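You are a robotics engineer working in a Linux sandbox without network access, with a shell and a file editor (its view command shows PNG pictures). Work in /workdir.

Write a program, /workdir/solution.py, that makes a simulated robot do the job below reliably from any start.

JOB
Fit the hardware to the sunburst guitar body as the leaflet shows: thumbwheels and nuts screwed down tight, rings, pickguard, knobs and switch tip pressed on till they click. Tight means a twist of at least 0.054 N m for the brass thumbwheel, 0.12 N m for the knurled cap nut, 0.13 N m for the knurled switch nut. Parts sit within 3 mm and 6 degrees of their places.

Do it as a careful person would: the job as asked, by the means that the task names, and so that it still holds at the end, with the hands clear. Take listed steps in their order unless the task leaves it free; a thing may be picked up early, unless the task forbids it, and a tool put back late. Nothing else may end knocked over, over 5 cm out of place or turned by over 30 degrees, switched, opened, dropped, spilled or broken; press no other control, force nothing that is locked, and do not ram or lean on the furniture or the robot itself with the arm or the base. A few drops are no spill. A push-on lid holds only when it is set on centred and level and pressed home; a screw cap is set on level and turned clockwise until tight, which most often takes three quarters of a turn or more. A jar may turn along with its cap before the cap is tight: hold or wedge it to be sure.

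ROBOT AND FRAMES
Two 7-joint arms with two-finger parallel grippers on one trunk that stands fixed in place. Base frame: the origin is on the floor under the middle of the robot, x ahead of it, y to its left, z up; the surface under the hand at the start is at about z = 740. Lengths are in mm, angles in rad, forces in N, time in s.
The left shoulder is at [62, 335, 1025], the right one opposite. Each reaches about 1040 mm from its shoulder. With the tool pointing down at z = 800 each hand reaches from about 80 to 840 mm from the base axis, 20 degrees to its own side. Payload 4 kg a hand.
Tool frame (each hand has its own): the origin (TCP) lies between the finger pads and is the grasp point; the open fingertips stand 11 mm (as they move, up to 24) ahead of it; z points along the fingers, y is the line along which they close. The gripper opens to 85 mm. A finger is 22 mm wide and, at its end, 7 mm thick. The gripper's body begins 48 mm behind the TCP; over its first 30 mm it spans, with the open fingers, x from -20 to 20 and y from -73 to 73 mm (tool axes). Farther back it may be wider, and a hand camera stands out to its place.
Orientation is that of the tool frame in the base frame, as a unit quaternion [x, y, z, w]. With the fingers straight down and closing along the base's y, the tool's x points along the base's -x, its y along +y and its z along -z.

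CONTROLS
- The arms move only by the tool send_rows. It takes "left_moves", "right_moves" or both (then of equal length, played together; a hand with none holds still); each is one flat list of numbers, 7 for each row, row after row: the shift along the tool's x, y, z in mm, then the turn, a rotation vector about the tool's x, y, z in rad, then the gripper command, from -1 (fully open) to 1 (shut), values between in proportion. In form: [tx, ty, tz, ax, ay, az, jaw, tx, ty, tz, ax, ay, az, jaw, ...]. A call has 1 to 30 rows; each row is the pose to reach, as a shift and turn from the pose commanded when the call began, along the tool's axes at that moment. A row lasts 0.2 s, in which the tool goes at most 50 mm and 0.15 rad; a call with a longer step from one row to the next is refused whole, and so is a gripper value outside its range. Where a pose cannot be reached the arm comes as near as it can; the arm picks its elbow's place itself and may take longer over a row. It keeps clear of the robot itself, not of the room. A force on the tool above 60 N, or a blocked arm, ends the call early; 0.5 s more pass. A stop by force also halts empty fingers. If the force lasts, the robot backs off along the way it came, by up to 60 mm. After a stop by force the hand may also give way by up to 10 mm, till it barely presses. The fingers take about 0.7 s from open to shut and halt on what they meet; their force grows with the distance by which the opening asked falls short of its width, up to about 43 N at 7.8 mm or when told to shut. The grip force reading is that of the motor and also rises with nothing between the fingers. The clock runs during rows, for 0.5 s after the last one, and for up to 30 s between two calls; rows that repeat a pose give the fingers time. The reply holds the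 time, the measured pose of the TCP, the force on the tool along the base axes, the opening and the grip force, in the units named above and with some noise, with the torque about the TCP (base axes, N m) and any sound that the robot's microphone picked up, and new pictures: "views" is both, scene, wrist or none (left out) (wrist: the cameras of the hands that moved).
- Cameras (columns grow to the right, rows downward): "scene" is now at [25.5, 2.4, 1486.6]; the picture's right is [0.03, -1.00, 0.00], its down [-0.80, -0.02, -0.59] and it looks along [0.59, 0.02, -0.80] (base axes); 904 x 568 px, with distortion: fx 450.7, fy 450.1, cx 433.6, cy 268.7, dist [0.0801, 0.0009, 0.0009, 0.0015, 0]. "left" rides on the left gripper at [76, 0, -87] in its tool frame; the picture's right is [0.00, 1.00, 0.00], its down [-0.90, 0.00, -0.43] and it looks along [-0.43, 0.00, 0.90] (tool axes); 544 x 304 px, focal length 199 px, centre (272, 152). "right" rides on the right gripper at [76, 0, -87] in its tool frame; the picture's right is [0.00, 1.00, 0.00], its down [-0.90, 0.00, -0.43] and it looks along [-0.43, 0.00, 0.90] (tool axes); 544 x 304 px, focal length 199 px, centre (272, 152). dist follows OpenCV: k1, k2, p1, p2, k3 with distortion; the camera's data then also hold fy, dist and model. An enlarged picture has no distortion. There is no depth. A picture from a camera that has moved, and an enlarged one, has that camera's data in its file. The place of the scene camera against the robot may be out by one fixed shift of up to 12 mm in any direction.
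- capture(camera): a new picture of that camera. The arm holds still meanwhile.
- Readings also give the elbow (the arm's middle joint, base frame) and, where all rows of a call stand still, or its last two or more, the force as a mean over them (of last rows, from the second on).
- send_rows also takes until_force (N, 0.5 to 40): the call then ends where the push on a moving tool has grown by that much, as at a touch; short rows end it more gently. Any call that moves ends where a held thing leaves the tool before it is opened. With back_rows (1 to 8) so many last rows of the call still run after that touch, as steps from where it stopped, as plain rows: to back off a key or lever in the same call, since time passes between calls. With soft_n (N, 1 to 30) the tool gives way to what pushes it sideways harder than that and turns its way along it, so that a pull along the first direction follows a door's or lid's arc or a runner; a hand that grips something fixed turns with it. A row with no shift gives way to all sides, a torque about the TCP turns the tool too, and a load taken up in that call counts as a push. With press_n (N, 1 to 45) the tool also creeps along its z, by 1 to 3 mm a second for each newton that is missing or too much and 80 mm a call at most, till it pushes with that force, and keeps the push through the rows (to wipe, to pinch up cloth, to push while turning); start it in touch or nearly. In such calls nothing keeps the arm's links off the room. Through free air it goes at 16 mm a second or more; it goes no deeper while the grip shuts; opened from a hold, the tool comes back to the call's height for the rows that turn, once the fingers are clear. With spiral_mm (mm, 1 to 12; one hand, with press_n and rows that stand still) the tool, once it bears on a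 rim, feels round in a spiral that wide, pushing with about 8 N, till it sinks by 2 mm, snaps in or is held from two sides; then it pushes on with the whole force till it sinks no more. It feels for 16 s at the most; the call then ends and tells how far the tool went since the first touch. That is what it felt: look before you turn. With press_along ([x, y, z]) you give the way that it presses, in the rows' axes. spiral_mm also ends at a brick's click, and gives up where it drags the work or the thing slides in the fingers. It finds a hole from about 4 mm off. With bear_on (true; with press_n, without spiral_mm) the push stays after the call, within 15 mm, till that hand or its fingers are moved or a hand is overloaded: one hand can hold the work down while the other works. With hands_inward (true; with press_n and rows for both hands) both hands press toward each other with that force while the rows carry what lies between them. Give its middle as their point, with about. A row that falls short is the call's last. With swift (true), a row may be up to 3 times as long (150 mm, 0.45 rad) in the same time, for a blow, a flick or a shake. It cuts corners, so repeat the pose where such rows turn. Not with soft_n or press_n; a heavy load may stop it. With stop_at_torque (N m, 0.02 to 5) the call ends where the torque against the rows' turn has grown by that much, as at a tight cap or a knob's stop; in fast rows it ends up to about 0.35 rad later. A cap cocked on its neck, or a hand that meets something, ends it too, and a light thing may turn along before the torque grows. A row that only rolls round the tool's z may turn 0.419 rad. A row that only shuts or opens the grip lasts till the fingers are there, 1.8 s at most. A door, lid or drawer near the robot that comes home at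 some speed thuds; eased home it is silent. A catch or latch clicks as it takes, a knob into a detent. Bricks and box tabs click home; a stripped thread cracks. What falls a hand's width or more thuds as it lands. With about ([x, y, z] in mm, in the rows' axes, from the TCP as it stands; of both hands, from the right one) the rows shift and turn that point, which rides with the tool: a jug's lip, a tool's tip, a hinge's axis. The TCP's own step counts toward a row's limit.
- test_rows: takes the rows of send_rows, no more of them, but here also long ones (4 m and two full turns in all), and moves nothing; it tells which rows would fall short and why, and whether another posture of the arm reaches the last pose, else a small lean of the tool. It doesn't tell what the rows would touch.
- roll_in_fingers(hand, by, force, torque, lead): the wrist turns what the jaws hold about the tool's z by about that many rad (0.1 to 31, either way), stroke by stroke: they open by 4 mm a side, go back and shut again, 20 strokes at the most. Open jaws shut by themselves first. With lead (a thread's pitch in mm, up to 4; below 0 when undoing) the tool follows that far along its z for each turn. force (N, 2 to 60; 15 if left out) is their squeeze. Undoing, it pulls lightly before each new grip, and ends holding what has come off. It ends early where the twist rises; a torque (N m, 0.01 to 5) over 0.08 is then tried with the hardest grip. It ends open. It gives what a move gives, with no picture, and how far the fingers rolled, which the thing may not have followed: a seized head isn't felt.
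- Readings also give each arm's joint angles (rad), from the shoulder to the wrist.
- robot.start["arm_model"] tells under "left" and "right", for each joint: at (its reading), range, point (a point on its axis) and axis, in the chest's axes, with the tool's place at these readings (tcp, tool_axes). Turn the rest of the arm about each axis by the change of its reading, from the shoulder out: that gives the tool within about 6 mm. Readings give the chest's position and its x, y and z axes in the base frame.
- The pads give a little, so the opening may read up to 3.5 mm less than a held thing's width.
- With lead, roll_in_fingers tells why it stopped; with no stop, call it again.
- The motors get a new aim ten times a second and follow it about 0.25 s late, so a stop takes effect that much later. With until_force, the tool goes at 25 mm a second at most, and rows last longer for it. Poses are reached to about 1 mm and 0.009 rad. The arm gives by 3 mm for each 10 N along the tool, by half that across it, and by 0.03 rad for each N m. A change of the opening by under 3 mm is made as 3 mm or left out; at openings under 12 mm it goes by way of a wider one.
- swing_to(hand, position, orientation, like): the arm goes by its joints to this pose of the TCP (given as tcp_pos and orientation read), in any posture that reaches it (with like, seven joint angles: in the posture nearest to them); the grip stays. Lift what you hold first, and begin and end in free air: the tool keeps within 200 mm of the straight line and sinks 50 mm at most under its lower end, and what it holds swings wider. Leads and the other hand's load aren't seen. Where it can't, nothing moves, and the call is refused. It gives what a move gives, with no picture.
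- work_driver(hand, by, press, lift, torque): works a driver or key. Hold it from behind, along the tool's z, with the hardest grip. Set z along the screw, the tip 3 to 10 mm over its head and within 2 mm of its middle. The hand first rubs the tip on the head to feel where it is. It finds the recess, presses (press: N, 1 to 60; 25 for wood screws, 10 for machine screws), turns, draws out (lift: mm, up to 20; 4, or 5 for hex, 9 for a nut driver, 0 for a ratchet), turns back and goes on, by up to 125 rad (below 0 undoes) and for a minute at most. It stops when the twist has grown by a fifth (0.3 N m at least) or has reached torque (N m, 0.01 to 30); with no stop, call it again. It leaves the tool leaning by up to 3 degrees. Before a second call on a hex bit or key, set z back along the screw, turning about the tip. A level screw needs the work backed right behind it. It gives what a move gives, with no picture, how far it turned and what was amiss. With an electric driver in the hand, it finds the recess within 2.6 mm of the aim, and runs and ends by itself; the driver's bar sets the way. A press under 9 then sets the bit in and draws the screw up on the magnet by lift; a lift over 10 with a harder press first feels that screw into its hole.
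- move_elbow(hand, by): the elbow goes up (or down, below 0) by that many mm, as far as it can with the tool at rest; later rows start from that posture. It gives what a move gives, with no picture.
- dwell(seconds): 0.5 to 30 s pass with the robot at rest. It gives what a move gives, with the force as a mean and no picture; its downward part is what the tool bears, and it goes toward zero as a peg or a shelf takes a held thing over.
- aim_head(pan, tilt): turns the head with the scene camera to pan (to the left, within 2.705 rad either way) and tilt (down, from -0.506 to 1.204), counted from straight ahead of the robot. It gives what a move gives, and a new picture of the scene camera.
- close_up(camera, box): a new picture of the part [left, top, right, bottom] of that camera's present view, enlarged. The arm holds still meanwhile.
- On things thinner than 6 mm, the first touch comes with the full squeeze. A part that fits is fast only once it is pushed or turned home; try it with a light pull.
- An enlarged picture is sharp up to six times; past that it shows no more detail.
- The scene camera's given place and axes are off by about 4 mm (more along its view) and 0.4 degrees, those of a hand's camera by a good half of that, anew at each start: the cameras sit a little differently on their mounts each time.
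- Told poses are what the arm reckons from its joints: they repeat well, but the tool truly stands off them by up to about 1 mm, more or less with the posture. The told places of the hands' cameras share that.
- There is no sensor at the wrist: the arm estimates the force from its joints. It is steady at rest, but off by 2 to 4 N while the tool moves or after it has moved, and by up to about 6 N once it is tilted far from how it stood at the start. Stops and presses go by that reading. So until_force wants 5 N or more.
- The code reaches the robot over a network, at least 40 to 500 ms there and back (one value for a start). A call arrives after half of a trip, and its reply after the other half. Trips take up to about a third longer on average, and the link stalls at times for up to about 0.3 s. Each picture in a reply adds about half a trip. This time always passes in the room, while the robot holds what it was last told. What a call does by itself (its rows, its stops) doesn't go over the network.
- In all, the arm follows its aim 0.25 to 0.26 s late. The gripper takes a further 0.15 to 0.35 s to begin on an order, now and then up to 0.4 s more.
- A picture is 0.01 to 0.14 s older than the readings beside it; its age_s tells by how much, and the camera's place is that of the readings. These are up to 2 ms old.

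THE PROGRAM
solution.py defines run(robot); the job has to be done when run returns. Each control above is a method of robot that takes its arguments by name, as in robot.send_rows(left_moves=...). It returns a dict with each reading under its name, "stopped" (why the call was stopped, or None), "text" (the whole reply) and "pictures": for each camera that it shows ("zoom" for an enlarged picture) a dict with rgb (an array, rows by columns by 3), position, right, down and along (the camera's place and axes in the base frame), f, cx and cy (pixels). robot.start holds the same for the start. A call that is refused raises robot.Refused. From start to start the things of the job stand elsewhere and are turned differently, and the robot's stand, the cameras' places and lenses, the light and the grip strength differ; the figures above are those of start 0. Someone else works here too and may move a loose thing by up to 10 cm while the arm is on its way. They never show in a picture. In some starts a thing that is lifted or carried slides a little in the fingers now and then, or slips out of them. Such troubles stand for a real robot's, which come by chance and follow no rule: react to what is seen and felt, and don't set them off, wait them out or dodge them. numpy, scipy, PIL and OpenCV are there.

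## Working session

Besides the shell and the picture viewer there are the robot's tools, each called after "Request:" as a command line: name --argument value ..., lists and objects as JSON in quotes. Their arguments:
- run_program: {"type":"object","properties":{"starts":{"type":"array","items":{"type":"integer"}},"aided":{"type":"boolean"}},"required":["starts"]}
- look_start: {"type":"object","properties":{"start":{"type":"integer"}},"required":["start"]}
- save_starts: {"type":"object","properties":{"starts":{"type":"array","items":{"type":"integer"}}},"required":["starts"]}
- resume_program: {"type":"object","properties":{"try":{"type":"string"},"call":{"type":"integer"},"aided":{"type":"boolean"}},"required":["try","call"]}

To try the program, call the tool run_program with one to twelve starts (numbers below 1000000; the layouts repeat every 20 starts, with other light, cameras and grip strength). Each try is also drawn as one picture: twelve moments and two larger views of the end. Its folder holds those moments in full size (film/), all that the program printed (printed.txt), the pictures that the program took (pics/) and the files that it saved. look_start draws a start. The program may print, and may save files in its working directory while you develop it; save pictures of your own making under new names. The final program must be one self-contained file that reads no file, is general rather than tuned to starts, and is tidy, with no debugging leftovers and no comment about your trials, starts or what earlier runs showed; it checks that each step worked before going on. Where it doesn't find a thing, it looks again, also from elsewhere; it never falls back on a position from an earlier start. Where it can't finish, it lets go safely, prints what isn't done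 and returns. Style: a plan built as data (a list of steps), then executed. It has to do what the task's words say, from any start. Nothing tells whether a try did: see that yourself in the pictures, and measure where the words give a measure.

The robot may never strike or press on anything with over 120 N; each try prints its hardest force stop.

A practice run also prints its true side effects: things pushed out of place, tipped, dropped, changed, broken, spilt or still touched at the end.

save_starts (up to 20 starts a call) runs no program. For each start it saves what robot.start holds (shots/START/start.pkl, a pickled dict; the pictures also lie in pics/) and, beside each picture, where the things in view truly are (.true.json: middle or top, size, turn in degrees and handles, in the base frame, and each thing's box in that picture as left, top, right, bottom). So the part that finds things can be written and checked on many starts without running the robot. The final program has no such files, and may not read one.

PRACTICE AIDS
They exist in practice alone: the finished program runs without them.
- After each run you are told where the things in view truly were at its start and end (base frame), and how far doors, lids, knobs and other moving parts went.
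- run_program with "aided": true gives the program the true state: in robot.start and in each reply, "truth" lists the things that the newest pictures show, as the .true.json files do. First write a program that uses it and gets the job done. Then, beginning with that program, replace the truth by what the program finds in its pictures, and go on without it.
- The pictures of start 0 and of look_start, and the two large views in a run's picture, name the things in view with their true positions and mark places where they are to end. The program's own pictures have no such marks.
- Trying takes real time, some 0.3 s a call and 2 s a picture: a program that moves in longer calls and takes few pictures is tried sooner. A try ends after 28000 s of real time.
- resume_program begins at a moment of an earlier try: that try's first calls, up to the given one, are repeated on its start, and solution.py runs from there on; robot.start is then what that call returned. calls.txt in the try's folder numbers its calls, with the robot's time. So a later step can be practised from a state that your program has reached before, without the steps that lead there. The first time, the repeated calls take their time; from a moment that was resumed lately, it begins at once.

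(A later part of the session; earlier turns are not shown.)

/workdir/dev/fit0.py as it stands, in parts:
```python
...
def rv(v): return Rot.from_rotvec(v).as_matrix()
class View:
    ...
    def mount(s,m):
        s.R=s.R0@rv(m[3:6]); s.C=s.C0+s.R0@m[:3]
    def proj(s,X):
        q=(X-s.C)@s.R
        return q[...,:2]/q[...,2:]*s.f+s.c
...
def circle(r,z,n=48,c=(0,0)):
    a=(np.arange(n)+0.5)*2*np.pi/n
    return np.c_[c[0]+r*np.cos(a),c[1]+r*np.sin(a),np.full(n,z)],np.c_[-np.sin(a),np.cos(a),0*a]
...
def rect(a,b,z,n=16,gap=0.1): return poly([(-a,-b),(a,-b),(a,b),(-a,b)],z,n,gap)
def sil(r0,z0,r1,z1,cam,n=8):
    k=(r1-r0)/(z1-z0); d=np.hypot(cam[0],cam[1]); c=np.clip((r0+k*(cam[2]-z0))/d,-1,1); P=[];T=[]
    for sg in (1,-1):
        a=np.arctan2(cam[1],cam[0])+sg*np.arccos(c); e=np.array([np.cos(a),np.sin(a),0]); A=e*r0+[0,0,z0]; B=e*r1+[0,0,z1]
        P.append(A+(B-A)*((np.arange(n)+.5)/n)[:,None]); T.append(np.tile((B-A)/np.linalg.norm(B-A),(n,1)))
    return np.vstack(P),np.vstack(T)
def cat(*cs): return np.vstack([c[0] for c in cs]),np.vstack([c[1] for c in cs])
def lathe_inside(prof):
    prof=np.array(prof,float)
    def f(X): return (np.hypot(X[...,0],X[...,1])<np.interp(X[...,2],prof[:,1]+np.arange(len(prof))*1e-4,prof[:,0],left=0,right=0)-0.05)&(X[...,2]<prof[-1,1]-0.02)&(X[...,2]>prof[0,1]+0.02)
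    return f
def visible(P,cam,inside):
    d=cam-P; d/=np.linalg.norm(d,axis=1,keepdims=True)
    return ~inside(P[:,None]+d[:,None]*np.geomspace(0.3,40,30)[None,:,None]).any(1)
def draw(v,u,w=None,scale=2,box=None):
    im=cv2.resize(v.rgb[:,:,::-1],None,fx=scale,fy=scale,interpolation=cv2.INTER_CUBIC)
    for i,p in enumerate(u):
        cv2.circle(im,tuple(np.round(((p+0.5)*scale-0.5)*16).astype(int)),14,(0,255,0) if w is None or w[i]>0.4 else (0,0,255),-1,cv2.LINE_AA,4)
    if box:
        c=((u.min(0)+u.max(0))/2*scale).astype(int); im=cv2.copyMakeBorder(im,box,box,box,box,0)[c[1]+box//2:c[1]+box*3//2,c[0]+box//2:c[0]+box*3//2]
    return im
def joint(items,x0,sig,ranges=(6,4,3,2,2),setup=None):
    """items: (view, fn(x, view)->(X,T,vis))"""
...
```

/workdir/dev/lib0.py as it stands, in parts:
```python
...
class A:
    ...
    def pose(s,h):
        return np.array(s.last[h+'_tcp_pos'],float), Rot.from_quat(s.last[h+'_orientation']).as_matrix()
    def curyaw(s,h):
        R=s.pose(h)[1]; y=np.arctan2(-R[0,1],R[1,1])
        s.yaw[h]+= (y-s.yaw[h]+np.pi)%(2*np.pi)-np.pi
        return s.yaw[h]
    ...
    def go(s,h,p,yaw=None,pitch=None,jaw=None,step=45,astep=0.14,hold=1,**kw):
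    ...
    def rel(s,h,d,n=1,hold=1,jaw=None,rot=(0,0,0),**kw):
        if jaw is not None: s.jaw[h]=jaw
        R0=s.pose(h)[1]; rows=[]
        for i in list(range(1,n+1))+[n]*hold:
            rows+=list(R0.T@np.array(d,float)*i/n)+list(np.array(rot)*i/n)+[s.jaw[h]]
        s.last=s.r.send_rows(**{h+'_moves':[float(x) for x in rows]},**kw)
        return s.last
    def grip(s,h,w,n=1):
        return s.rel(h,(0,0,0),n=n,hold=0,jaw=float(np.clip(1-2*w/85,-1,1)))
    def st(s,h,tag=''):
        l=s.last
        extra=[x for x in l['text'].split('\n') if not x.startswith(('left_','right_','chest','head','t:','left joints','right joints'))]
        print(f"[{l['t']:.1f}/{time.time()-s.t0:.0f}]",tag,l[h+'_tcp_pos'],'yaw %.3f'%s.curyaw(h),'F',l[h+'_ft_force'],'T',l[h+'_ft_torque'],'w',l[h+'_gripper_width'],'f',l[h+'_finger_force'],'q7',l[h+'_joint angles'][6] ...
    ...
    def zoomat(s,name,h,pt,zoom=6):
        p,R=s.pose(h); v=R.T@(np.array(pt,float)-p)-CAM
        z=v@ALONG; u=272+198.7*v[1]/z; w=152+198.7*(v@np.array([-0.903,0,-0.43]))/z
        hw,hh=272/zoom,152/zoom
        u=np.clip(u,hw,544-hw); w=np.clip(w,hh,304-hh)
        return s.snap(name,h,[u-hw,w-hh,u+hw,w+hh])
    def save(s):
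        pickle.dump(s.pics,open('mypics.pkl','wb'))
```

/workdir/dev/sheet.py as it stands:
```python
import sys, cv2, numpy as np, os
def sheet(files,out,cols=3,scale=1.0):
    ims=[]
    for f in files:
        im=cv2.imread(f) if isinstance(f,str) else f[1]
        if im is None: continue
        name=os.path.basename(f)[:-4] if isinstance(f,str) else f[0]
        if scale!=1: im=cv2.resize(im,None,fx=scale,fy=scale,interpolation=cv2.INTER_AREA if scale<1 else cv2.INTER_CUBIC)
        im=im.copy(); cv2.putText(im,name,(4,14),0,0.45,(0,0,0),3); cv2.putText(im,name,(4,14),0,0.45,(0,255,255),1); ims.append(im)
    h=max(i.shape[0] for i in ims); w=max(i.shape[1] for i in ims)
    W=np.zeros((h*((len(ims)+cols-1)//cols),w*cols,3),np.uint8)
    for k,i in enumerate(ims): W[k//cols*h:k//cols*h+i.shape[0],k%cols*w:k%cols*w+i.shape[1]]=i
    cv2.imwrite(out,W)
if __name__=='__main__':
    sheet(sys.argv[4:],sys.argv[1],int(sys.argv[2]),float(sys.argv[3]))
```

View /tmp/s.png

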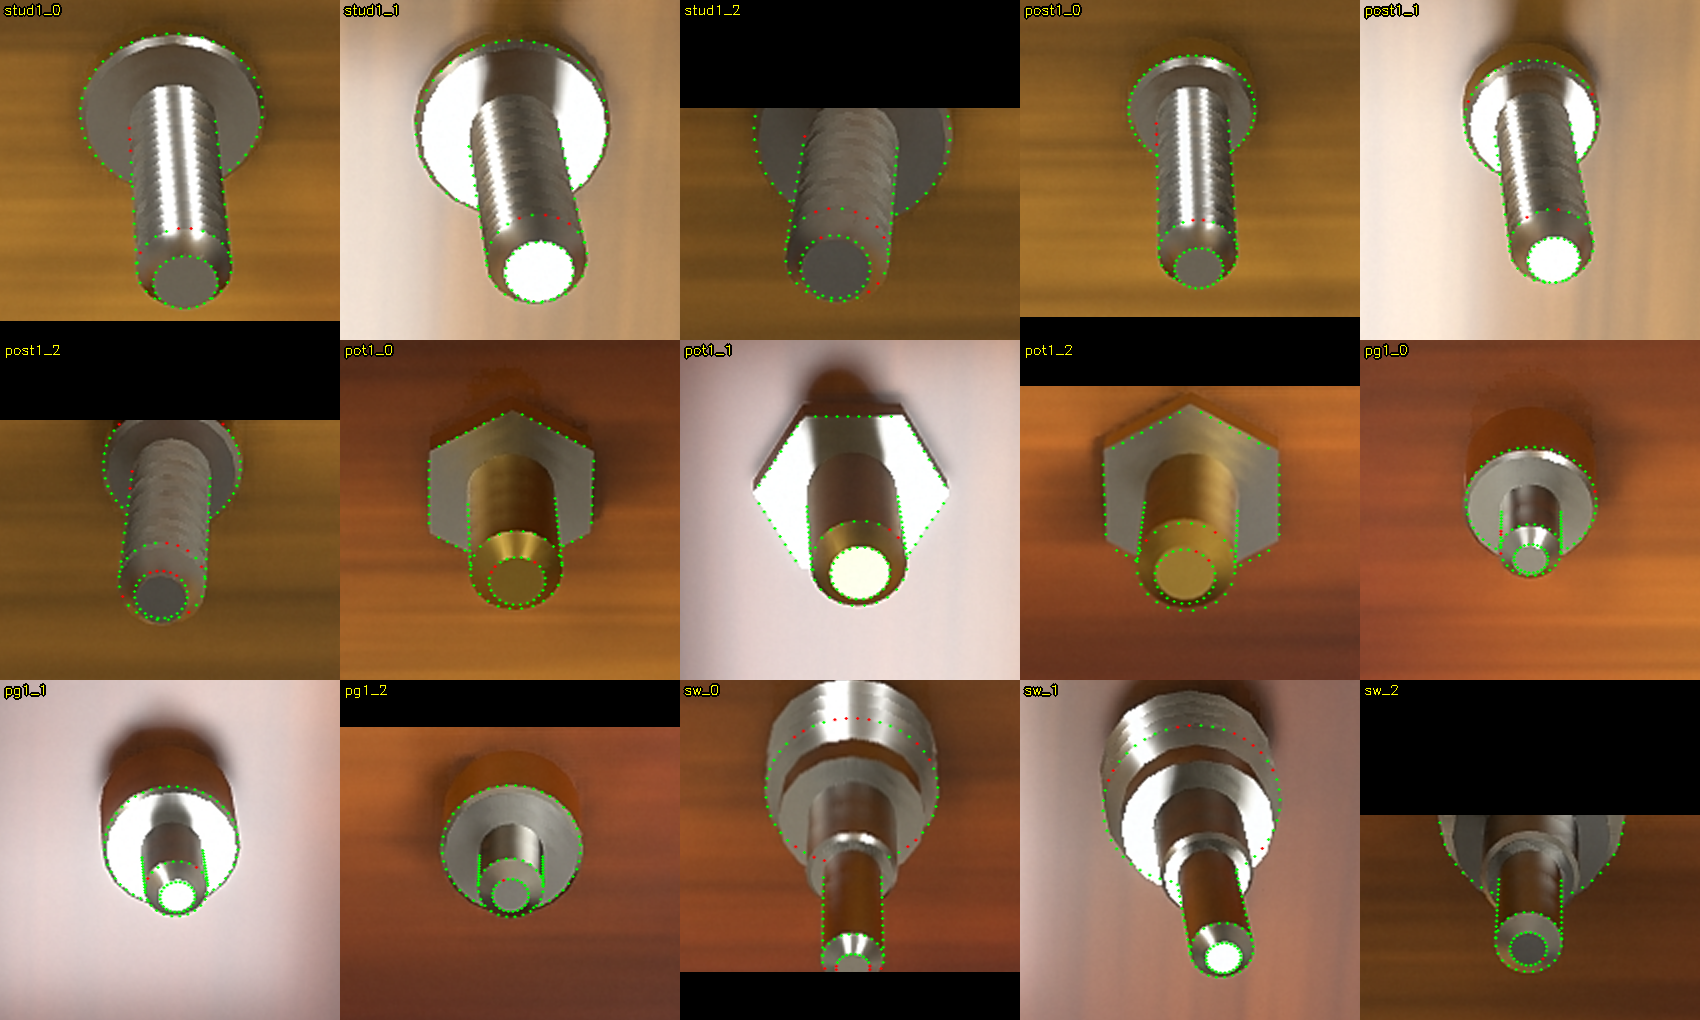

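```bash
cd /workdir; cat > dev/measure_parts.py <<'EOF'
import sys; sys.path.insert(0,'/workdir/dev')
from fit0 import *; from sheet import sheet
P=pickle.load(open('/workdir/runs/004_start0/mypics.pkl','rb'))
V={k:View(p) for k,p in P.items()}
m0=pickle.load(open('/tmp/mountR.pkl','rb'))
for k,v in V.items():
    if k[0]=='R': v.mount(m0)
def stadium(L,r,z):
    a=np.linspace(-1.4,1.4,12); k=np.linspace(-L,L,20)
    P=np.vstack([np.c_[r*np.sin(a),L+r*np.cos(a)],np.c_[r*np.sin(a),-L-r*np.cos(a)],np.c_[0*k+r,k],np.c_[0*k-r,k]])
    T=np.vstack([np.c_[np.cos(a),-np.sin(a)],np.c_[np.cos(a),np.sin(a)],np.c_[0*k,0*k+1],np.c_[0*k,0*k+1]])
    return np.c_[P,np.full(len(P),z)],np.c_[T,0*T[:,0]]
def knob(d,cam): return cat(circle(d[0],0),sil(d[0],0,d[0],d[1],cam),circle(d[0],d[1]),circle(d[2],d[3]))
def tip(d,cam): return cat(circle(d[0],0),sil(d[0],0,d[4],d[5],cam),sil(d[4],d[5],d[1],d[6],cam),circle(d[1],d[6]),circle(d[2],d[3],24))
S=dict(
 wheel=([495,-266,759,0,0,0],[9.2,2.8],lambda d,c:cat(circle(d[0],0),circle(d[1],0,24)),None),
 swnut=([555,-331,761,0,0,0],[9.2,6.3],lambda d,c:cat(circle(d[0],0),circle(d[1],0)),None),
 washer=([555,-276,757,0,0,0],[17,6.4],lambda d,c:cat(circle(d[0],0),circle(d[1],0)),None),
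 cap=([614,-249,760,0,0,0],[6.4,7.9,-2],lambda d,c:cat(circle(d[0],0),circle(d[1],d[2])),None),
 gold=([409,-470,740,0,0,0],[12.5,12,11.3,14],knob,lambda d:[(d[0],0),(d[0],d[1]),(d[2],d[3]),(0,15)]),
 tip=([739,-294,740,0,0,0],[4.8,5.6,3,17,5.9,10,14],tip,lambda d:[(d[0],0),(d[4],d[5]),(d[1],d[6]),(d[2],d[3])]),
 tail=([645,-316,760,0,0,0.82],[42,7.5,41,3.4,9.5,-2],lambda d,c:cat(stadium(d[0],d[1],0),circle(d[3],0,20,(0,d[2])),circle(d[3],0,20,(0,-d[2])),stadium(d[0],d[4],d[5])),None),
 bridge=([667.5,-418,757,0,0,1.15],[38,6,37,3],lambda d,c:cat(stadium(d[0],d[1],0),circle(d[3],0,20,(0,d[2])),circle(d[3],0,20,(0,-d[2]))),None),
 pickup=([433,298,772,0,0,-0.14],[16,32,9.5,10.2,2.4],lambda d,c:cat(rect(d[0],d[1],0),*[circle(d[4],0,10,(s*d[2],(k-2.5)*d[3])) for s in (-1,1) for k in range(6)]),None),
 ring=([416,410,756,0,0,1.76],[23.3,44.3,19.6,35.6],lambda d,c:cat(rect(d[0],d[1],0),rect(d[2],d[3],0)),None),
)
ims=[]
for n,(p0,d0,fn,prof) in S.items():
    views=[V[k] for k in V if k.split('_')[1]==n]; left=n in('pickup','ring')
    def g(x,v,vis=True):
        R=rv([x[3],x[4],0])@rv([0,0,x[5]]); cam=R.T@(v.C-x[:3]); X,T=fn(x[12:],cam)
        ok=np.ones(len(X),bool) if prof is None or not vis else visible(X,cam,lathe_inside(prof(x[12:])))
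        return X@R.T+x[:3],T@R.T,ok
    x0=np.r_[p0,np.zeros(6),d0].astype(float)
    if n=='bridge': x0[3:5]=[0.35,0.13]
    ti=0.3 if n=='bridge' else 1e-4
    sig=np.r_[2,2,2,ti,ti,0.1,[1 if left else 1e-4]*3,[1e-5]*3,np.full(len(d0),2.)]
    if left: sig[2]=1e-3
    def setup(x):
        if left:
            for v in views: v.mount(x[6:12])
    x,rms,obs=joint([(v,g) for v in views],x0,sig,(12,10,8,6,5,4,3,2,2),setup)
    print(n,'rms %.2f'%rms,x[:3],x[3:6],x[6:9],x[12:])
    for v,o in list(zip(views,obs))[:2]:
        X,T,vis=g(x,v); ims.append((n,draw(v,v.proj(X)[vis],o[2][vis],2 if n in('wheel','swnut','cap','tip') else 1.3,340)))
sheet(ims,'/tmp/s.png',5)
EOF
time python3 dev/measure_parts.py
```

```text
wheel rms 0.48 [ 493.84 -265.16  759.07] [ 0. -0.  0.] [0. 0. 0.] [8.96 2.77]
swnut rms 0.25 [ 554.   -330.14  761.28] [ 0. -0.  0.] [0. 0. 0.] [8.96 6.26]
washer rms 0.48 [ 553.78 -275.15  756.59] [ 0. -0.  0.] [0. 0. 0.] [16.9   6.31]
cap rms 0.43 [ 612.89 -249.19  759.92] [-0. -0.  0.] [0. 0. 0.] [ 6.39  7.74 -2.45]
gold rms 0.53 [ 408.33 -469.06  739.95] [ 0.  0. -0.] [0. 0. 0.] [12.45 11.53 11.4  14.46]
tip rms 0.34 [ 738.22 -293.34  740.35] [ 0. -0.  0.] [0. 0. 0.] [ 4.93  5.48  2.97 16.92  5.95 10.27 14.66]
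tail rms 0.20 [ 643.86 -316.07  759.98] [0.   0.   0.82] [0. 0. 0.] [41.78  7.47 40.77  3.35  8.92 -0.63]
bridge rms 0.46 [ 667.89 -414.62  756.94] [0.39 0.01 1.18] [0. 0. 0.] [35.24  5.88 33.91  2.69]
pickup rms 0.37 [434.17 299.3  772.  ] [ 0.   -0.   -0.13] [-1.54  0.87 -0.67] [15.59 31.76  8.58 10.34  2.52]
ring rms 0.27 [417.36 411.17 756.  ] [-0.    0.    1.77] [-1.84  0.95  0.02] [23.6  44.73 19.84 36.02]
real	0m10.981s
user	0m7.238s
sys	0m3.671s
```

View /tmp/s.png

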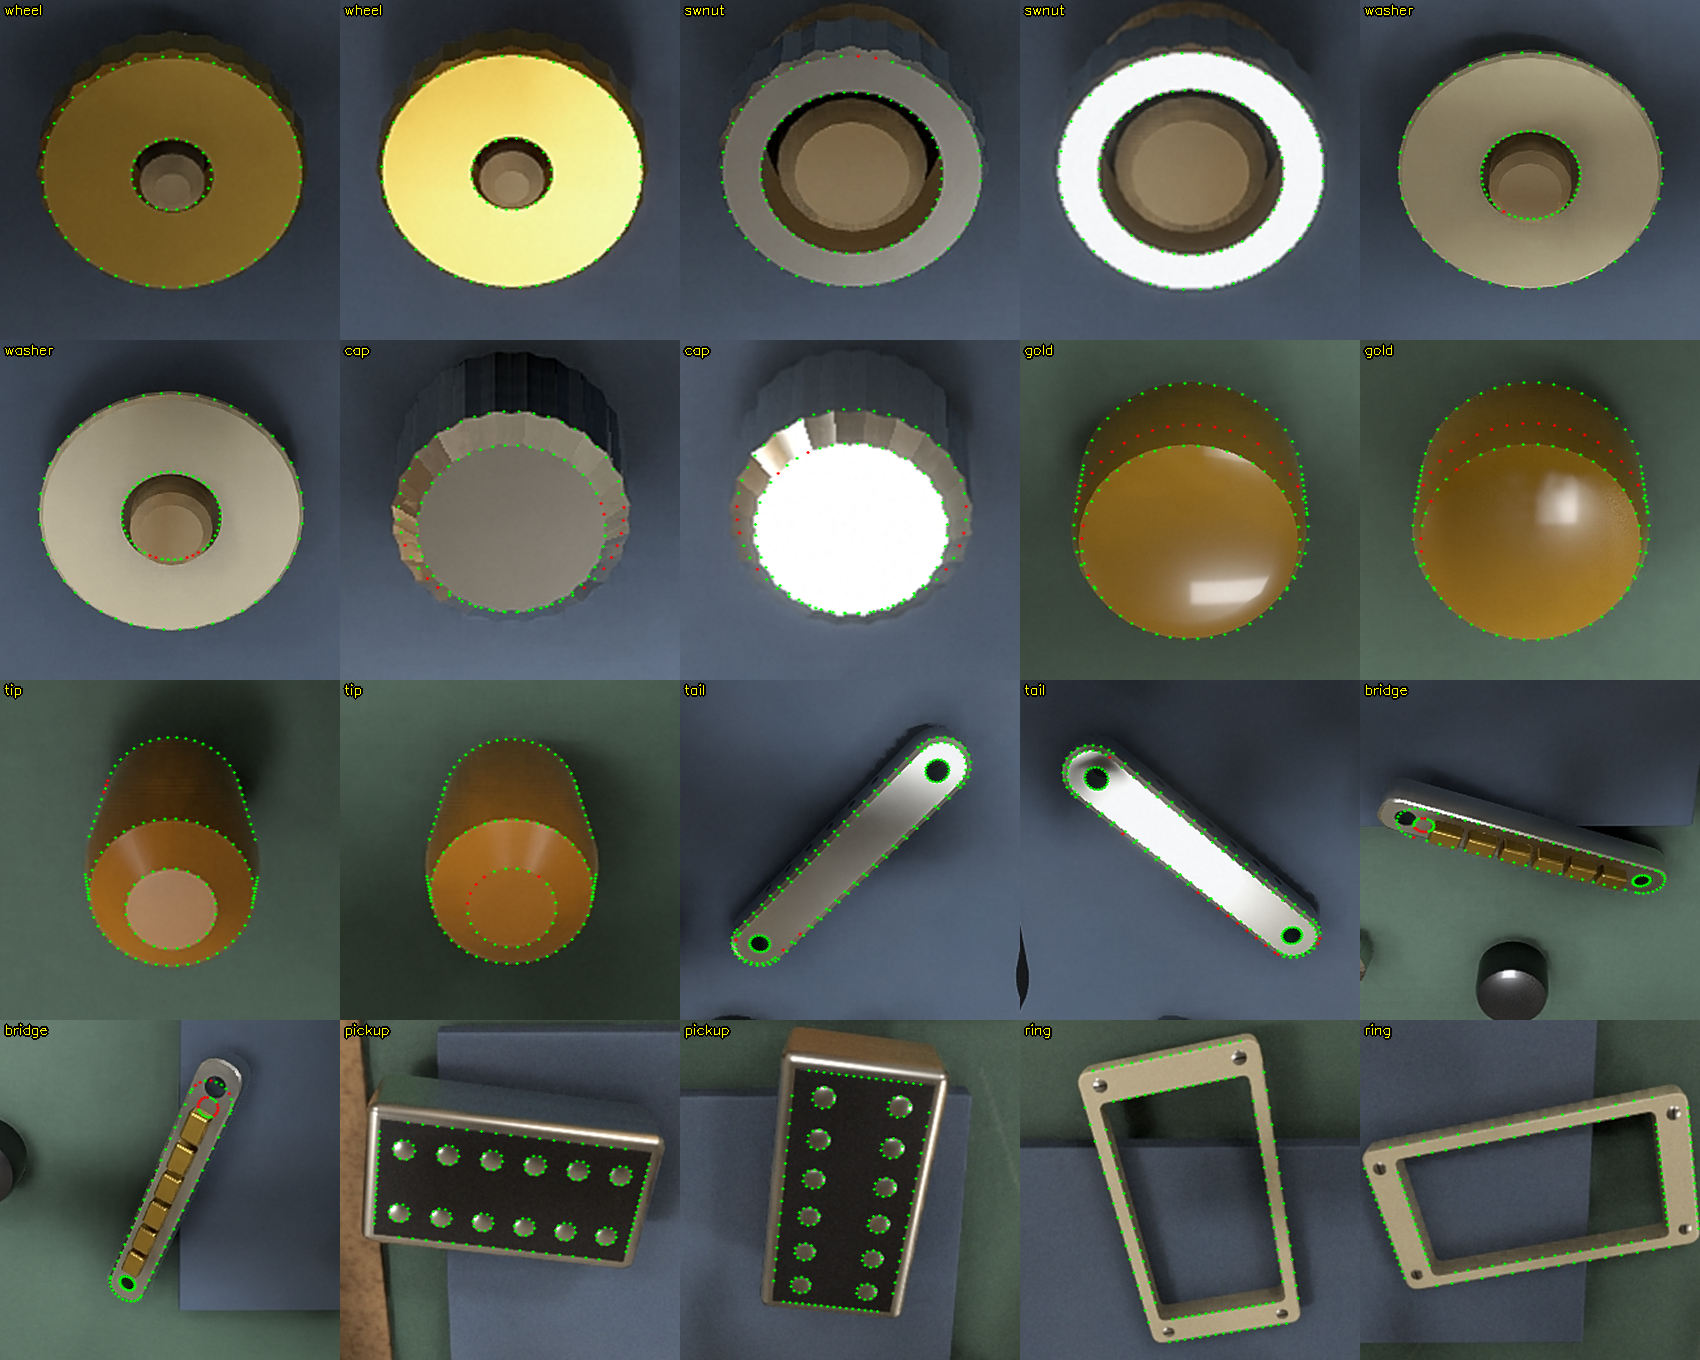

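```bash
cd /workdir; cat >> dev/lib0.py <<'EOF'
def tipz(w): return 11+np.sqrt(57.5**2-(w/2-5.5)**2)-44
def exact(a,h,p,yaw=None,pitch=None,n=2):
    a.go(h,p,yaw,pitch,hold=2)
    for i in range(n):
        if np.linalg.norm(a.pose(h)[0]-p)<0.2: break
        a.go(h,p,yaw,pitch,hold=2)
def truth(a,name):
    r=a.r.capture(camera='scene'); print([(t['centre'],t['yaw'],t['tilt']) for t in r['truth'] if name in t['name']])
def tr(p,name): print('   truth',[(t['centre'],t['yaw'],t['tilt']) for t in p['truth'] or [] if name in t['name']])
def pick(a,h,c,zt,w,yaw,gap=12,squeeze=8):
    z=zt+tipz(w)
    a.jaw[h]=1-2*(w+gap)/85
    a.go(h,[c[0],c[1],880],yaw,0); exact(a,h,np.array([c[0],c[1],z+25]),yaw,0); exact(a,h,np.array([c[0],c[1],z]),yaw,0); a.st(h,'down')
    a.grip(h,w-squeeze); a.st(h,'gripped'); a.rel(h,[0,0,25],n=3); a.st(h,'lifted'); a.rel(h,[0,0,70],n=3)
    return z
EOF
cat dev/lib0.py > solution.py; cat >> solution.py <<'EOF'
def run(robot):
    a=A(robot); h='right'
    a.go('left',[450,420,950],0.6)
    z=pick(a,h,[493.84,-265.16],754.5,19,-0.5)
    off=z-755
    t=np.array([515.04,101.28,0])
    a.go(h,t+[0,0,880],-0.5); exact(a,h,t+[0,0,806+off+12],-0.5,0); a.st(h,'hover')
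    tr(a.zoomat('hover',h,t+[0,0,812],4),'thumb')
    exact(a,h,t+[0,0,806+off+2],-0.5,0)
    a.rel(h,[0,0,-22],n=22,until_force=6); a.st(h,'touch'); print('bottom at',a.pose(h)[0][2]-off)
    tr(a.zoomat('touch',h,t+[0,0,802],4),'thumb')
    a.rel(h,[0,0,0],n=4,press_n=6); a.st(h,'press'); print('bottom at',a.pose(h)[0][2]-off)
    for i in range(3):
        a.last=robot.roll_in_fingers(hand=h,by=12,force=20,torque=0.07,lead=0.8); a.st(h,'roll'); print('bottom at',a.pose(h)[0][2]-off)
        tr(a.zoomat(f'roll{i}',h,t+[0,0,800],4),'thumb')
    print(a.last['text']); print(a.last.keys())
    a.save()
EOF
```

```text
(no output)
```

Request:
run_program --starts '[0]' --aided true

```text
start 0: the program ran to its end; ended at 189 s after 28 calls; force stops 0; side effects: none; picture: runs/005_start0/film.png
truly, at the start (base frame, mm): chrome pickup middle [799.0, 328.0, 752.0], turned 19.0 degrees; chrome pickup middle [433.0, 298.0, 760.0], turned -8.0 degrees; saddle bridge middle [666.0, -414.0, 754.0], turned 66.0 degrees; tailpiece bar middle [645.0, -316.0, 754.0], turned 47.0 degrees; switch washer middle [555.0, -276.0, 756.0], turned -90.0 degrees; pickup ring middle [497.0, 506.0, 748.0], turned -125.0 degrees; pickup ring middle [416.0, 410.0, 752.0], turned 101.0 degrees; black pickguard middle [676.0, 372.0, 757.0], turned -90.0 degrees; brass thumbwheel middle [495.0, -321.0, 757.0], turned -90.0 degrees; knurled cap nut middle [614.0, -249.0, 754.0], turned -97.0 degrees; brass thumbwheel middle [495.0, -266.0, 757.0], turned -90.0 degrees; knurled cap nut middle [525.0, -489.0, 746.0], turned -45.0 degrees; gold volume knob middle [409.0, -470.0, 748.0], turned 134.0 degrees; gold volume knob middle [388.0, -313.0, 753.0], turned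 -102.0 degrees; black tone knob middle [659.0, -470.0, 748.0], turned -1.0 degrees; knurled switch nut middle [555.0, -331.0, 758.0], turned -90.0 degrees
truly, at the end (base frame, mm): chrome pickup middle [799.0, 328.0, 752.0], turned 19.0 degrees; chrome pickup middle [433.0, 298.0, 760.0], turned -8.0 degrees; saddle bridge middle [666.0, -414.0, 754.0], turned 66.0 degrees; tailpiece bar middle [645.0, -316.0, 754.0], turned 47.0 degrees; switch washer middle [555.0, -275.0, 756.0], turned -90.0 degrees; pickup ring middle [497.0, 506.0, 748.0], turned -125.0 degrees; pickup ring middle [416.0, 410.0, 752.0], turned 101.0 degrees; black pickguard middle [676.0, 372.0, 757.0], turned -90.0 degrees; brass thumbwheel middle [495.0, -320.0, 757.0], turned -90.0 degrees; knurled cap nut middle [614.0, -249.0, 754.0], turned -97.0 degrees; brass thumbwheel middle [516.0, 102.0, 792.0], turned 4.0 degrees; knurled cap nut middle [525.0, -489.0, 746.0], turned -45.0 degrees; gold volume knob middle [388.0, -313.0, 753.0], turned -102.0 degrees; black tone knob middle [659.0, -470.0, 748.0], turned -1.0 degrees; knurled switch nut middle [555.0, -330.0, 758.0], turned -90.0 degrees; switch tip middle [739.0, -294.0, 749.0], turned -166.0 degrees
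 817.0] yaw -0.501 F [-1.0, -1.6, 5.9] T [-0.02, -0.02, -0.16] w 17.6 f 25.6 q7 1.564 None []
bottom at 793.1392991674613
[79.9/145] roll [515.2, 100.9, 815.8] yaw -3.076 F [-1.5, 0.4, 1.1] T [-0.03, 0.0, 0.06] w 26.5 f 0.1 q7 -0.689 None ['fingers rolled: 12.008', 'strokes: 5']
bottom at 791.9392991674613
   truth [([495.0, -320.0, 757.0], -90.0, 0), ([516.0, 101.0, 793.0], -64.0, 0)]
[141.8/251] roll [516.6, 102.4, 818.6] yaw -2.384 F [0.2, 0.8, 1.5] T [-0.17, 0.16, -0.08] w 4.3 f 39.6 q7 -0.079 the grip shut on nothing ['fingers rolled: 11.868', 'strokes: 5', 'stopped: the grip shut on nothing']
bottom at 794.7392991674614
   truth [([495.0, -320.0, 757.0], -90.0, 0), ([516.0, 102.0, 792.0], -24.0, 0)]
[188.5/327] roll [515.8, 101.5, 818.8] yaw -2.939 F [0.2, 0.9, 0.3] T [-0.24, -0.09, 0.08] w 12.9 f 0.1 q7 -0.562 the twist at the wrist rose to the torque asked for ['fingers rolled: 6.789', 'strokes: 5', 'stopped: the twist at the wrist rose to the torque asked for']
bottom at 794.9392991674613
   truth [([495.0, -320.0, 757.0], -90.0, 0), ([516.0, 102.0, 792.0], 4.0, 0)]
t: 188.5
left_tcp_pos: [449.2, 419.6, 950.2]
left_orientation: [-0.296, 0.955, 0.0, -0.001]
left_ft_force: [-0.2, 0.2, -0.5]
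left_mean force: [-0.19, 0.13, -0.37]
left_ft_torque: [0.04, -0.24, -0.05]
left_gripper_width: 85.0
left_finger_force: 0.0
left_joint angles: [-0.332, 0.326, -0.131, 1.798, 0.049, 1.023, 2.721]
left_elbow: [185.2, 379.0, 1424.0]
right_tcp_pos: [515.8, 101.5, 818.8]
right_orientation: [0.995, 0.101, -0.008, 0.002]
right_ft_force: [0.2, 0.9, 0.3]
right_mean force: [0.22, 0.96, 0.28]
right_ft_torque: [-0.24, -0.09, 0.08]
right_gripper_width: 12.9
right_finger_force: 0.1
right_joint angles: [0.74, 0.974, -0.028, 1.035, 0.017, 1.147, -0.562]
right_elbow: [320.9, -99.0, 1261.0]
chest position: [0.1, 0.1, 1024.8]
chest axes: [[1.0, 0.0, 0.0], [0.0, 1.0, 0.0], [0.0, 0.0, 1.0]]
head pan, tilt: [0.03, 0.934]
fingers rolled: 6.789
strokes: 5
stopped: the twist at the wrist rose to the torque asked for
dict_keys(['stopped', 'text', 't', 'left_tcp_pos', 'left_orientation', 'left_ft_force', 'left_mean force', 'left_ft_torque', 'left_gripper_width', 'left_finger_force', 'left_joint angles', 'left_elbow', 'right_tcp_pos', 'right_orientation', 'right_ft_force', 'right_mean force', 'right_ft_torque', 'right_gripper_width', 'right_finger_force', 'right_joint angles', 'right_elbow', 'chest position', 'chest axes', 'head pan, tilt', 'fingers rolled', 'strokes', 'truth', 'pictures'])
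```

```bash
cd /workdir/runs/005_start0; head -14 printed.txt | cut -c1-250; cat calls.txt | tr '\n' ';'; python3 ../../dev/sheet.py /tmp/s.png 3 1 hover.png touch.png roll?.png
```

```text
[11.5/13] down [494.1, -264.7, 779.0] yaw -0.501 F [-1.0, -0.6, 0.3] T [-0.11, 0.05, -0.21] w 30.8 f 0.0 q7 1.88 None []
[13.3/18] gripped [494.2, -264.7, 779.1] yaw -0.501 F [-1.1, -0.7, 0.3] T [-0.12, 0.05, -0.25] w 17.6 f 25.7 q7 1.88 None []
[14.7/21] lifted [494.0, -264.4, 804.1] yaw -0.501 F [0.2, 0.7, 0.4] T [0.05, 0.08, -0.24] w 17.6 f 25.5 q7 1.913 None []
[22.3/38] hover [514.6, 101.1, 841.9] yaw -0.501 F [-0.1, 0.6, 0.1] T [-0.07, 0.01, -0.03] w 17.6 f 25.8 q7 1.574 None []
   truth [([495.0, -320.0, 757.0], -90.0, 0), ([516.0, 101.0, 820.0], -97.0, 4)]
[30.5/56] touch [514.8, 101.2, 817.0] yaw -0.501 F [0.3, -0.3, 1.5] T [0.01, -0.05, -0.14] w 17.6 f 25.6 q7 1.564 stopped in row 20 (right hand): the force on the tool changed by as much as was asked; the commanded pose now lies on the row's line, as
bottom at 793.1392991674613
   truth [([495.0, -320.0, 757.0], -90.0, 0), ([516.0, 101.0, 795.0], -96.0, 0)]
[32.2/61] press [514.8, 101.3, 817.0] yaw -0.501 F [-1.0, -1.6, 5.9] T [-0.02, -0.02, -0.16] w 17.6 f 25.6 q7 1.564 None []
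bottom at 793.1392991674613
[79.9/145] roll [515.2, 100.9, 815.8] yaw -3.076 F [-1.5, 0.4, 1.1] T [-0.03, 0.0, 0.06] w 26.5 f 0.1 q7 -0.689 None ['fingers rolled: 12.008', 'strokes: 5']
bottom at 791.9392991674613
   truth [([495.0, -320.0, 757.0], -90.0, 0), ([516.0, 101.0, 793.0], -64.0, 0)]
[141.8/251] roll [516.6, 102.4, 818.6] yaw -2.384 F [0.2, 0.8, 1.5] T [-0.17, 0.16, -0.08] w 4.3 f 39.6 q7 -0.079 the grip shut on nothing ['fingers rolled: 11.868', 'strokes: 5', 'stopped: the grip shut on nothing']
1 2.6 s send_rows;2 4.2 s send_rows;3 5.6 s send_rows;4 6.8 s send_rows;5 8.0 s send_rows;6 9.1 s send_rows;7 10.3 s send_rows;8 11.5 s send_rows;9 13.3 s send_rows;10 14.7 s send_rows;11 16.0 s send_rows;12 18.8 s send_rows;13 19.9 s send_rows;14 21.1 s send_rows;15 22.3 s send_rows;16 22.4 s close_up;17 23.6 s send_rows;18 24.8 s send_rows;19 26.0 s send_rows;20 30.5 s send_rows;21 30.6 s close_up;22 32.2 s send_rows;23 79.9 s roll_in_fingers;24 79.9 s close_up;25 141.8 s roll_in_fingers;26 141.9 s close_up;27 188.5 s roll_in_fingers;28 188.6 s close_up;
```

View /tmp/s.png

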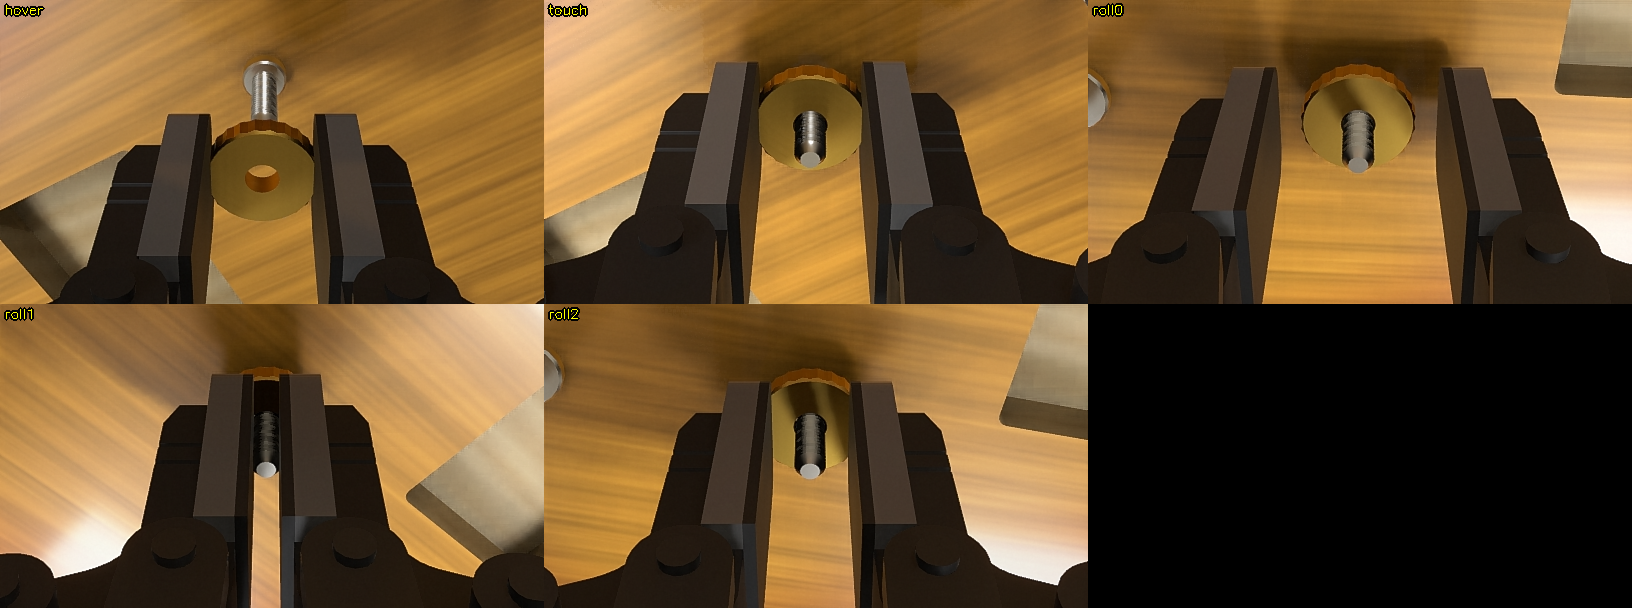

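```bash
cd /workdir; cat >> dev/lib0.py <<'EOF'
def jw(w): return float(np.clip(1-2*w/85,-1,1))
def turn(a,h,ang,dz=0,step=0.41,hold=0,**kw):
    n=int(np.ceil(abs(ang)/step)); rows=[]
    for i in list(range(1,n+1))+[n]*hold: rows+=[0,0,dz*i/n,0,0,ang*i/n,a.jaw[h]]
    a.last=a.r.send_rows(**{h+'_moves':[float(x) for x in rows]},**kw)
EOF
cat dev/lib0.py > solution.py; cat >> solution.py <<'EOF'
def run(robot):
    a=A(robot); h='right'; a.jaw[h]=jw(11); a.st(h,'start')
    t=np.array([515.04,101.28,0])
    a.grip(h,28); a.st(h,'open')
    exact(a,h,t+[0,0,816.6],-0.5,0)
    turn(a,h,-0.9); a.st(h,'back')
    tr(a.zoomat(f'w0',h,t+[0,0,795],6),'thumb')
    for i in range(10):
        a.grip(h,13); a.st(h,'grip')
        turn(a,h,5.0,0.8*5/6.283,stop_at_torque=0.06); a.st(h,'turned')
        stop=a.last['stopped']
        if stop: break
        a.grip(h,28)
        turn(a,h,-5.0); a.st(h,'back')
        tr(a.zoomat(f'w{i+1}',h,t+[0,0,795],6),'thumb')
    tr(a.zoomat(f'wend',h,t+[0,0,795],6),'thumb')
    a.save()
EOF
```

```text
(no output)
```

Request:
resume_program --try "005_start0" --call 22 --aided true

```text
start 0: the program ran to its end; ended at 41 s after 9 calls; force stops 0; side effects: gb wheel1 is still touched; picture: runs/006_start0/film.png
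truly, at the start (base frame, mm): chrome pickup middle [799.0, 328.0, 752.0], turned 19.0 degrees; chrome pickup middle [433.0, 298.0, 760.0], turned -8.0 degrees; saddle bridge middle [666.0, -414.0, 754.0], turned 66.0 degrees; tailpiece bar middle [645.0, -316.0, 754.0], turned 47.0 degrees; switch washer middle [555.0, -276.0, 756.0], turned -90.0 degrees; pickup ring middle [497.0, 506.0, 748.0], turned -125.0 degrees; pickup ring middle [416.0, 410.0, 752.0], turned 101.0 degrees; black pickguard middle [676.0, 372.0, 757.0], turned -90.0 degrees; brass thumbwheel middle [495.0, -321.0, 757.0], turned -90.0 degrees; knurled cap nut middle [614.0, -249.0, 754.0], turned -97.0 degrees; brass thumbwheel middle [495.0, -266.0, 757.0], turned -90.0 degrees; knurled cap nut middle [525.0, -489.0, 746.0], turned -45.0 degrees; gold volume knob middle [409.0, -470.0, 748.0], turned 134.0 degrees; gold volume knob middle [388.0, -313.0, 753.0], turned -102.0 degrees; black tone knob middle [659.0, -470.0, 748.0], turned -1.0 degrees; knurled switch nut middle [555.0, -331.0, 758.0], turned -90.0 degrees
truly, at the end (base frame, mm): chrome pickup middle [799.0, 328.0, 752.0], turned 19.0 degrees; chrome pickup middle [433.0, 298.0, 760.0], turned -8.0 degrees; saddle bridge middle [666.0, -414.0, 754.0], turned 66.0 degrees; tailpiece bar middle [645.0, -316.0, 754.0], turned 47.0 degrees; switch washer middle [555.0, -275.0, 756.0], turned -90.0 degrees; pickup ring middle [497.0, 506.0, 748.0], turned -125.0 degrees; pickup ring middle [416.0, 410.0, 752.0], turned 101.0 degrees; black pickguard middle [676.0, 372.0, 757.0], turned -90.0 degrees; brass thumbwheel middle [495.0, -320.0, 757.0], turned -90.0 degrees; knurled cap nut middle [614.0, -249.0, 754.0],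 turned -97.0 degrees; brass thumbwheel middle [516.0, 101.0, 795.0], turned -106.0 degrees; knurled cap nut middle [525.0, -489.0, 746.0], turned -45.0 degrees; gold volume knob middle [388.0, -313.0, 753.0], turned -102.0 degrees; black tone knob middle [659.0, -470.0, 748.0], turned -1.0 degrees; knurled switch nut middle [555.0, -330.0, 758.0], turned -90.0 degrees; switch tip middle [739.0, -294.0, 749.0], turned -166.0 degrees
[32.2/0] start [514.8, 101.5, 817.2] yaw -0.501 F [-1.0, -1.6, 5.9] T [-0.02, -0.02, -0.16] w 17.6 f 25.8 q7 1.564 None []
[33.8/2] open [514.8, 101.5, 817.2] yaw -0.501 F [0.1, -0.2, 1.1] T [0.01, -0.06, -0.13] w 28.1 f 0.1 q7 1.564 None []
[38.9/9] back [515.1, 101.2, 816.3] yaw 0.405 F [-0.5, -0.5, 0.8] T [0.11, -0.07, -0.03] w 28.1 f 0.0 q7 2.267 None []
   truth [([495.0, -320.0, 757.0], -90.0, 0), ([516.0, 101.0, 795.0], -96.0, 0)]
[40.2/11] grip [515.1, 100.9, 816.3] yaw 0.401 F [-0.8, -0.1, 1.0] T [-0.02, -0.19, -0.13] w 17.9 f 20.9 q7 2.262 None []
[41.3/15] turned [515.2, 101.0, 816.3] yaw 0.150 F [0.1, 0.6, 1.7] T [-0.12, -0.02, -0.06] w 17.6 f 19.9 q7 2.07 stopped in row 2 (right hand): the torque grew by the amount asked; the commanded pose is now the measured one ['stopped in row 2 (right hand): the torque grew by the amount asked; the commanded pose is now the measured one']
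   truth [([495.0, -320.0, 757.0], -90.0, 0), ([516.0, 101.0, 795.0], -106.0, 0)]
```

```bash
cd /workdir; cat dev/lib0.py > solution.py; cat >> solution.py <<'EOF'
def run(robot):
    a=A(robot); h='right'; a.jaw[h]=jw(11); a.st(h,'start')
    t=np.array([515.04,101.28,0])
    a.grip(h,28); a.st(h,'open')
    exact(a,h,t+[0,0,816.6],-0.5,0)
    turn(a,h,-0.9); a.st(h,'back')
    tr(a.zoomat(f'w0',h,t+[0,0,795],6),'thumb')
    for i in range(4):
        a.grip(h,13); a.st(h,'grip')
        if i==0:
            T=[]
            for k in range(12):
                turn(a,h,5/12,0.8*5/12/6.283,step=0.418); T.append(a.last[h+'_ft_torque'][2])
            print(T)
        elif i==1:
            turn(a,h,0.5,0.06); a.st(h,'pre')
            turn(a,h,4.5,0.8*4.5/6.283,stop_at_torque=0.06); a.st(h,'turned')
        elif i==2:
            turn(a,h,5,0.8*5/6.283,stop_at_torque=0.12); a.st(h,'turned')
        else:
            turn(a,h,5,0.8*5/6.283); a.st(h,'turned')
        y=a.curyaw(h); a.grip(h,28)
        turn(a,h,-((0.4-y)%6.283)); a.st(h,'back')
        tr(a.zoomat(f'w{i+1}',h,t+[0,0,795],6),'thumb')
    a.save()
EOF
```

```text
(no output)
```

Request:
resume_program --try "005_start0" --call 22 --aided true

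```text
start 0: the program ran to its end; ended at 89 s after 38 calls; force stops 0; side effects: none; picture: runs/007_start0/film.png
truly, at the start (base frame, mm): chrome pickup middle [799.0, 328.0, 752.0], turned 19.0 degrees; chrome pickup middle [433.0, 298.0, 760.0], turned -8.0 degrees; saddle bridge middle [666.0, -414.0, 754.0], turned 66.0 degrees; tailpiece bar middle [645.0, -316.0, 754.0], turned 47.0 degrees; switch washer middle [555.0, -276.0, 756.0], turned -90.0 degrees; pickup ring middle [497.0, 506.0, 748.0], turned -125.0 degrees; pickup ring middle [416.0, 410.0, 752.0], turned 101.0 degrees; black pickguard middle [676.0, 372.0, 757.0], turned -90.0 degrees; brass thumbwheel middle [495.0, -321.0, 757.0], turned -90.0 degrees; knurled cap nut middle [614.0, -249.0, 754.0], turned -97.0 degrees; brass thumbwheel middle [495.0, -266.0, 757.0], turned -90.0 degrees; knurled cap nut middle [525.0, -489.0, 746.0], turned -45.0 degrees; gold volume knob middle [409.0, -470.0, 748.0], turned 134.0 degrees; gold volume knob middle [388.0, -313.0, 753.0], turned -102.0 degrees; black tone knob middle [659.0, -470.0, 748.0], turned -1.0 degrees; knurled switch nut middle [555.0, -331.0, 758.0], turned -90.0 degrees
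truly, at the end (base frame, mm): chrome pickup middle [799.0, 328.0, 752.0], turned 19.0 degrees; chrome pickup middle [433.0, 298.0, 760.0], turned -8.0 degrees; saddle bridge middle [666.0, -414.0, 754.0], turned 66.0 degrees; tailpiece bar middle [645.0, -316.0, 754.0], turned 47.0 degrees; switch washer middle [555.0, -275.0, 756.0], turned -90.0 degrees; pickup ring middle [497.0, 506.0, 748.0], turned -125.0 degrees; pickup ring middle [416.0, 410.0, 752.0], turned 101.0 degrees; black pickguard middle [676.0, 372.0, 757.0], turned -90.0 degrees; brass thumbwheel middle [495.0, -320.0, 757.0], turned -90.0 degrees; knurled cap nut middle [614.0, -249.0, 754.0], turned -97.0 degrees; brass thumbwheel middle [516.0, 101.0, 793.0], turned 105.0 degrees; gold volume knob middle [388.0, -313.0, 753.0], turned -102.0 degrees; knurled switch nut middle [555.0, -330.0, 758.0], turned -90.0 degrees; switch tip middle [739.0, -294.0, 749.0], turned -166.0 degrees; sunburst guitar body middle [552.0, 20.0, 777.0], turned -90.0 degrees; pickup parts board middle [560.0, 375.0, 748.0], turned -90.0 degrees
/0] start [514.8, 101.5, 817.2] yaw -0.501 F [-1.0, -1.6, 5.9] T [-0.02, -0.02, -0.16] w 17.6 f 25.8 q7 1.564 None []
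[33.8/2] open [514.8, 101.5, 817.2] yaw -0.501 F [0.1, -0.2, 1.1] T [0.01, -0.06, -0.13] w 28.1 f 0.1 q7 1.564 None []
[38.7/9] back [515.3, 100.9, 816.8] yaw 0.403 F [-0.5, 1.2, -0.2] T [-0.09, -0.11, -0.09] w 28.1 f 0.0 q7 2.243 None []
   truth [([495.0, -320.0, 757.0], -90.0, 0), ([516.0, 101.0, 795.0], -96.0, 0)]
[40.1/12] grip [514.9, 101.0, 816.5] yaw 0.397 F [-0.6, 0.5, 0.0] T [-0.14, -0.09, -0.13] w 17.9 f 20.9 q7 2.232 None []
[0.04, -0.14, -0.07, -0.02, -0.17, 0.02, -0.05, -0.08, -0.07, -0.14, -0.1, -0.17]
[57.2/54] back [514.7, 101.1, 815.2] yaw 0.403 F [-0.3, 1.0, 0.5] T [-0.28, 0.04, -0.07] w 28.1 f 0.0 q7 2.293 None []
   truth [([495.0, -320.0, 757.0], -90.0, 0), ([516.0, 101.0, 794.0], -16.0, 0)]
[58.6/57] grip [514.7, 100.8, 814.6] yaw 0.401 F [0.9, 0.5, 0.0] T [-0.15, 0.16, -0.11] w 18.7 f 25.1 q7 2.29 None []
[59.5/61] pre [514.7, 100.8, 814.9] yaw -0.102 F [0.0, 1.1, 1.3] T [-0.14, 0.08, -0.11] w 18.7 f 25.0 q7 1.932 None []
[60.5/63] turned [514.9, 100.9, 814.9] yaw -0.299 F [0.3, 0.6, 0.9] T [-0.2, 0.16, -0.04] w 18.7 f 25.1 q7 1.805 stopped in row 2 (right hand): the torque grew by the amount asked; the commanded pose is now the measured one ['stopped in row 2 (right hand): the torque grew by the amount asked; the commanded pose is now the measured one']
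[62.8/66] back [515.2, 101.0, 815.1] yaw 0.405 F [0.0, -0.2, 0.9] T [-0.07, 0.08, 0.09] w 27.7 f 0.1 q7 2.311 None []
   truth [([495.0, -320.0, 757.0], -90.0, 0), ([516.0, 101.0, 794.0], -56.0, 0)]
[64.3/69] grip [514.8, 100.5, 814.8] yaw 0.401 F [0.2, 0.1, 0.3] T [-0.14, 0.13, 0.01] w 18.3 f 25.1 q7 2.307 None []
[69.8/86] turned [515.5, 100.7, 814.1] yaw 1.681 F [2.7, -1.5, -0.1] T [-0.07, -0.04, 0.03] w 17.6 f 22.4 q7 -1.672 None []
[76.0/94] back [515.2, 101.4, 814.5] yaw 0.403 F [-0.6, -0.2, 0.2] T [-0.07, 0.02, -0.08] w 28.1 f 0.1 q7 2.318 None []
   truth [([495.0, -320.0, 757.0], -90.0, 0), ([516.0, 101.0, 794.0], 29.0, 0)]
[77.5/98] grip [514.9, 100.6, 814.3] yaw 0.401 F [0.5, 1.1, 0.3] T [-0.18, 0.17, 0.0] w 18.7 f 24.5 q7 2.316 None []
[82.4/110] turned [515.4, 100.9, 813.9] yaw 1.678 F [2.8, 0.0, -0.4] T [-0.16, 0.06, -0.08] w 18.7 f 24.7 q7 -1.744 None []
[88.5/118] back [515.4, 100.8, 813.5] yaw 0.411 F [-0.2, 0.2, 0.0] T [0.05, -0.12, -0.15] w 27.7 f 0.0 q7 2.358 None []
   truth [([495.0, -320.0, 757.0], -90.0, 0), ([516.0, 101.0, 793.0], 105.0, 0)]
```

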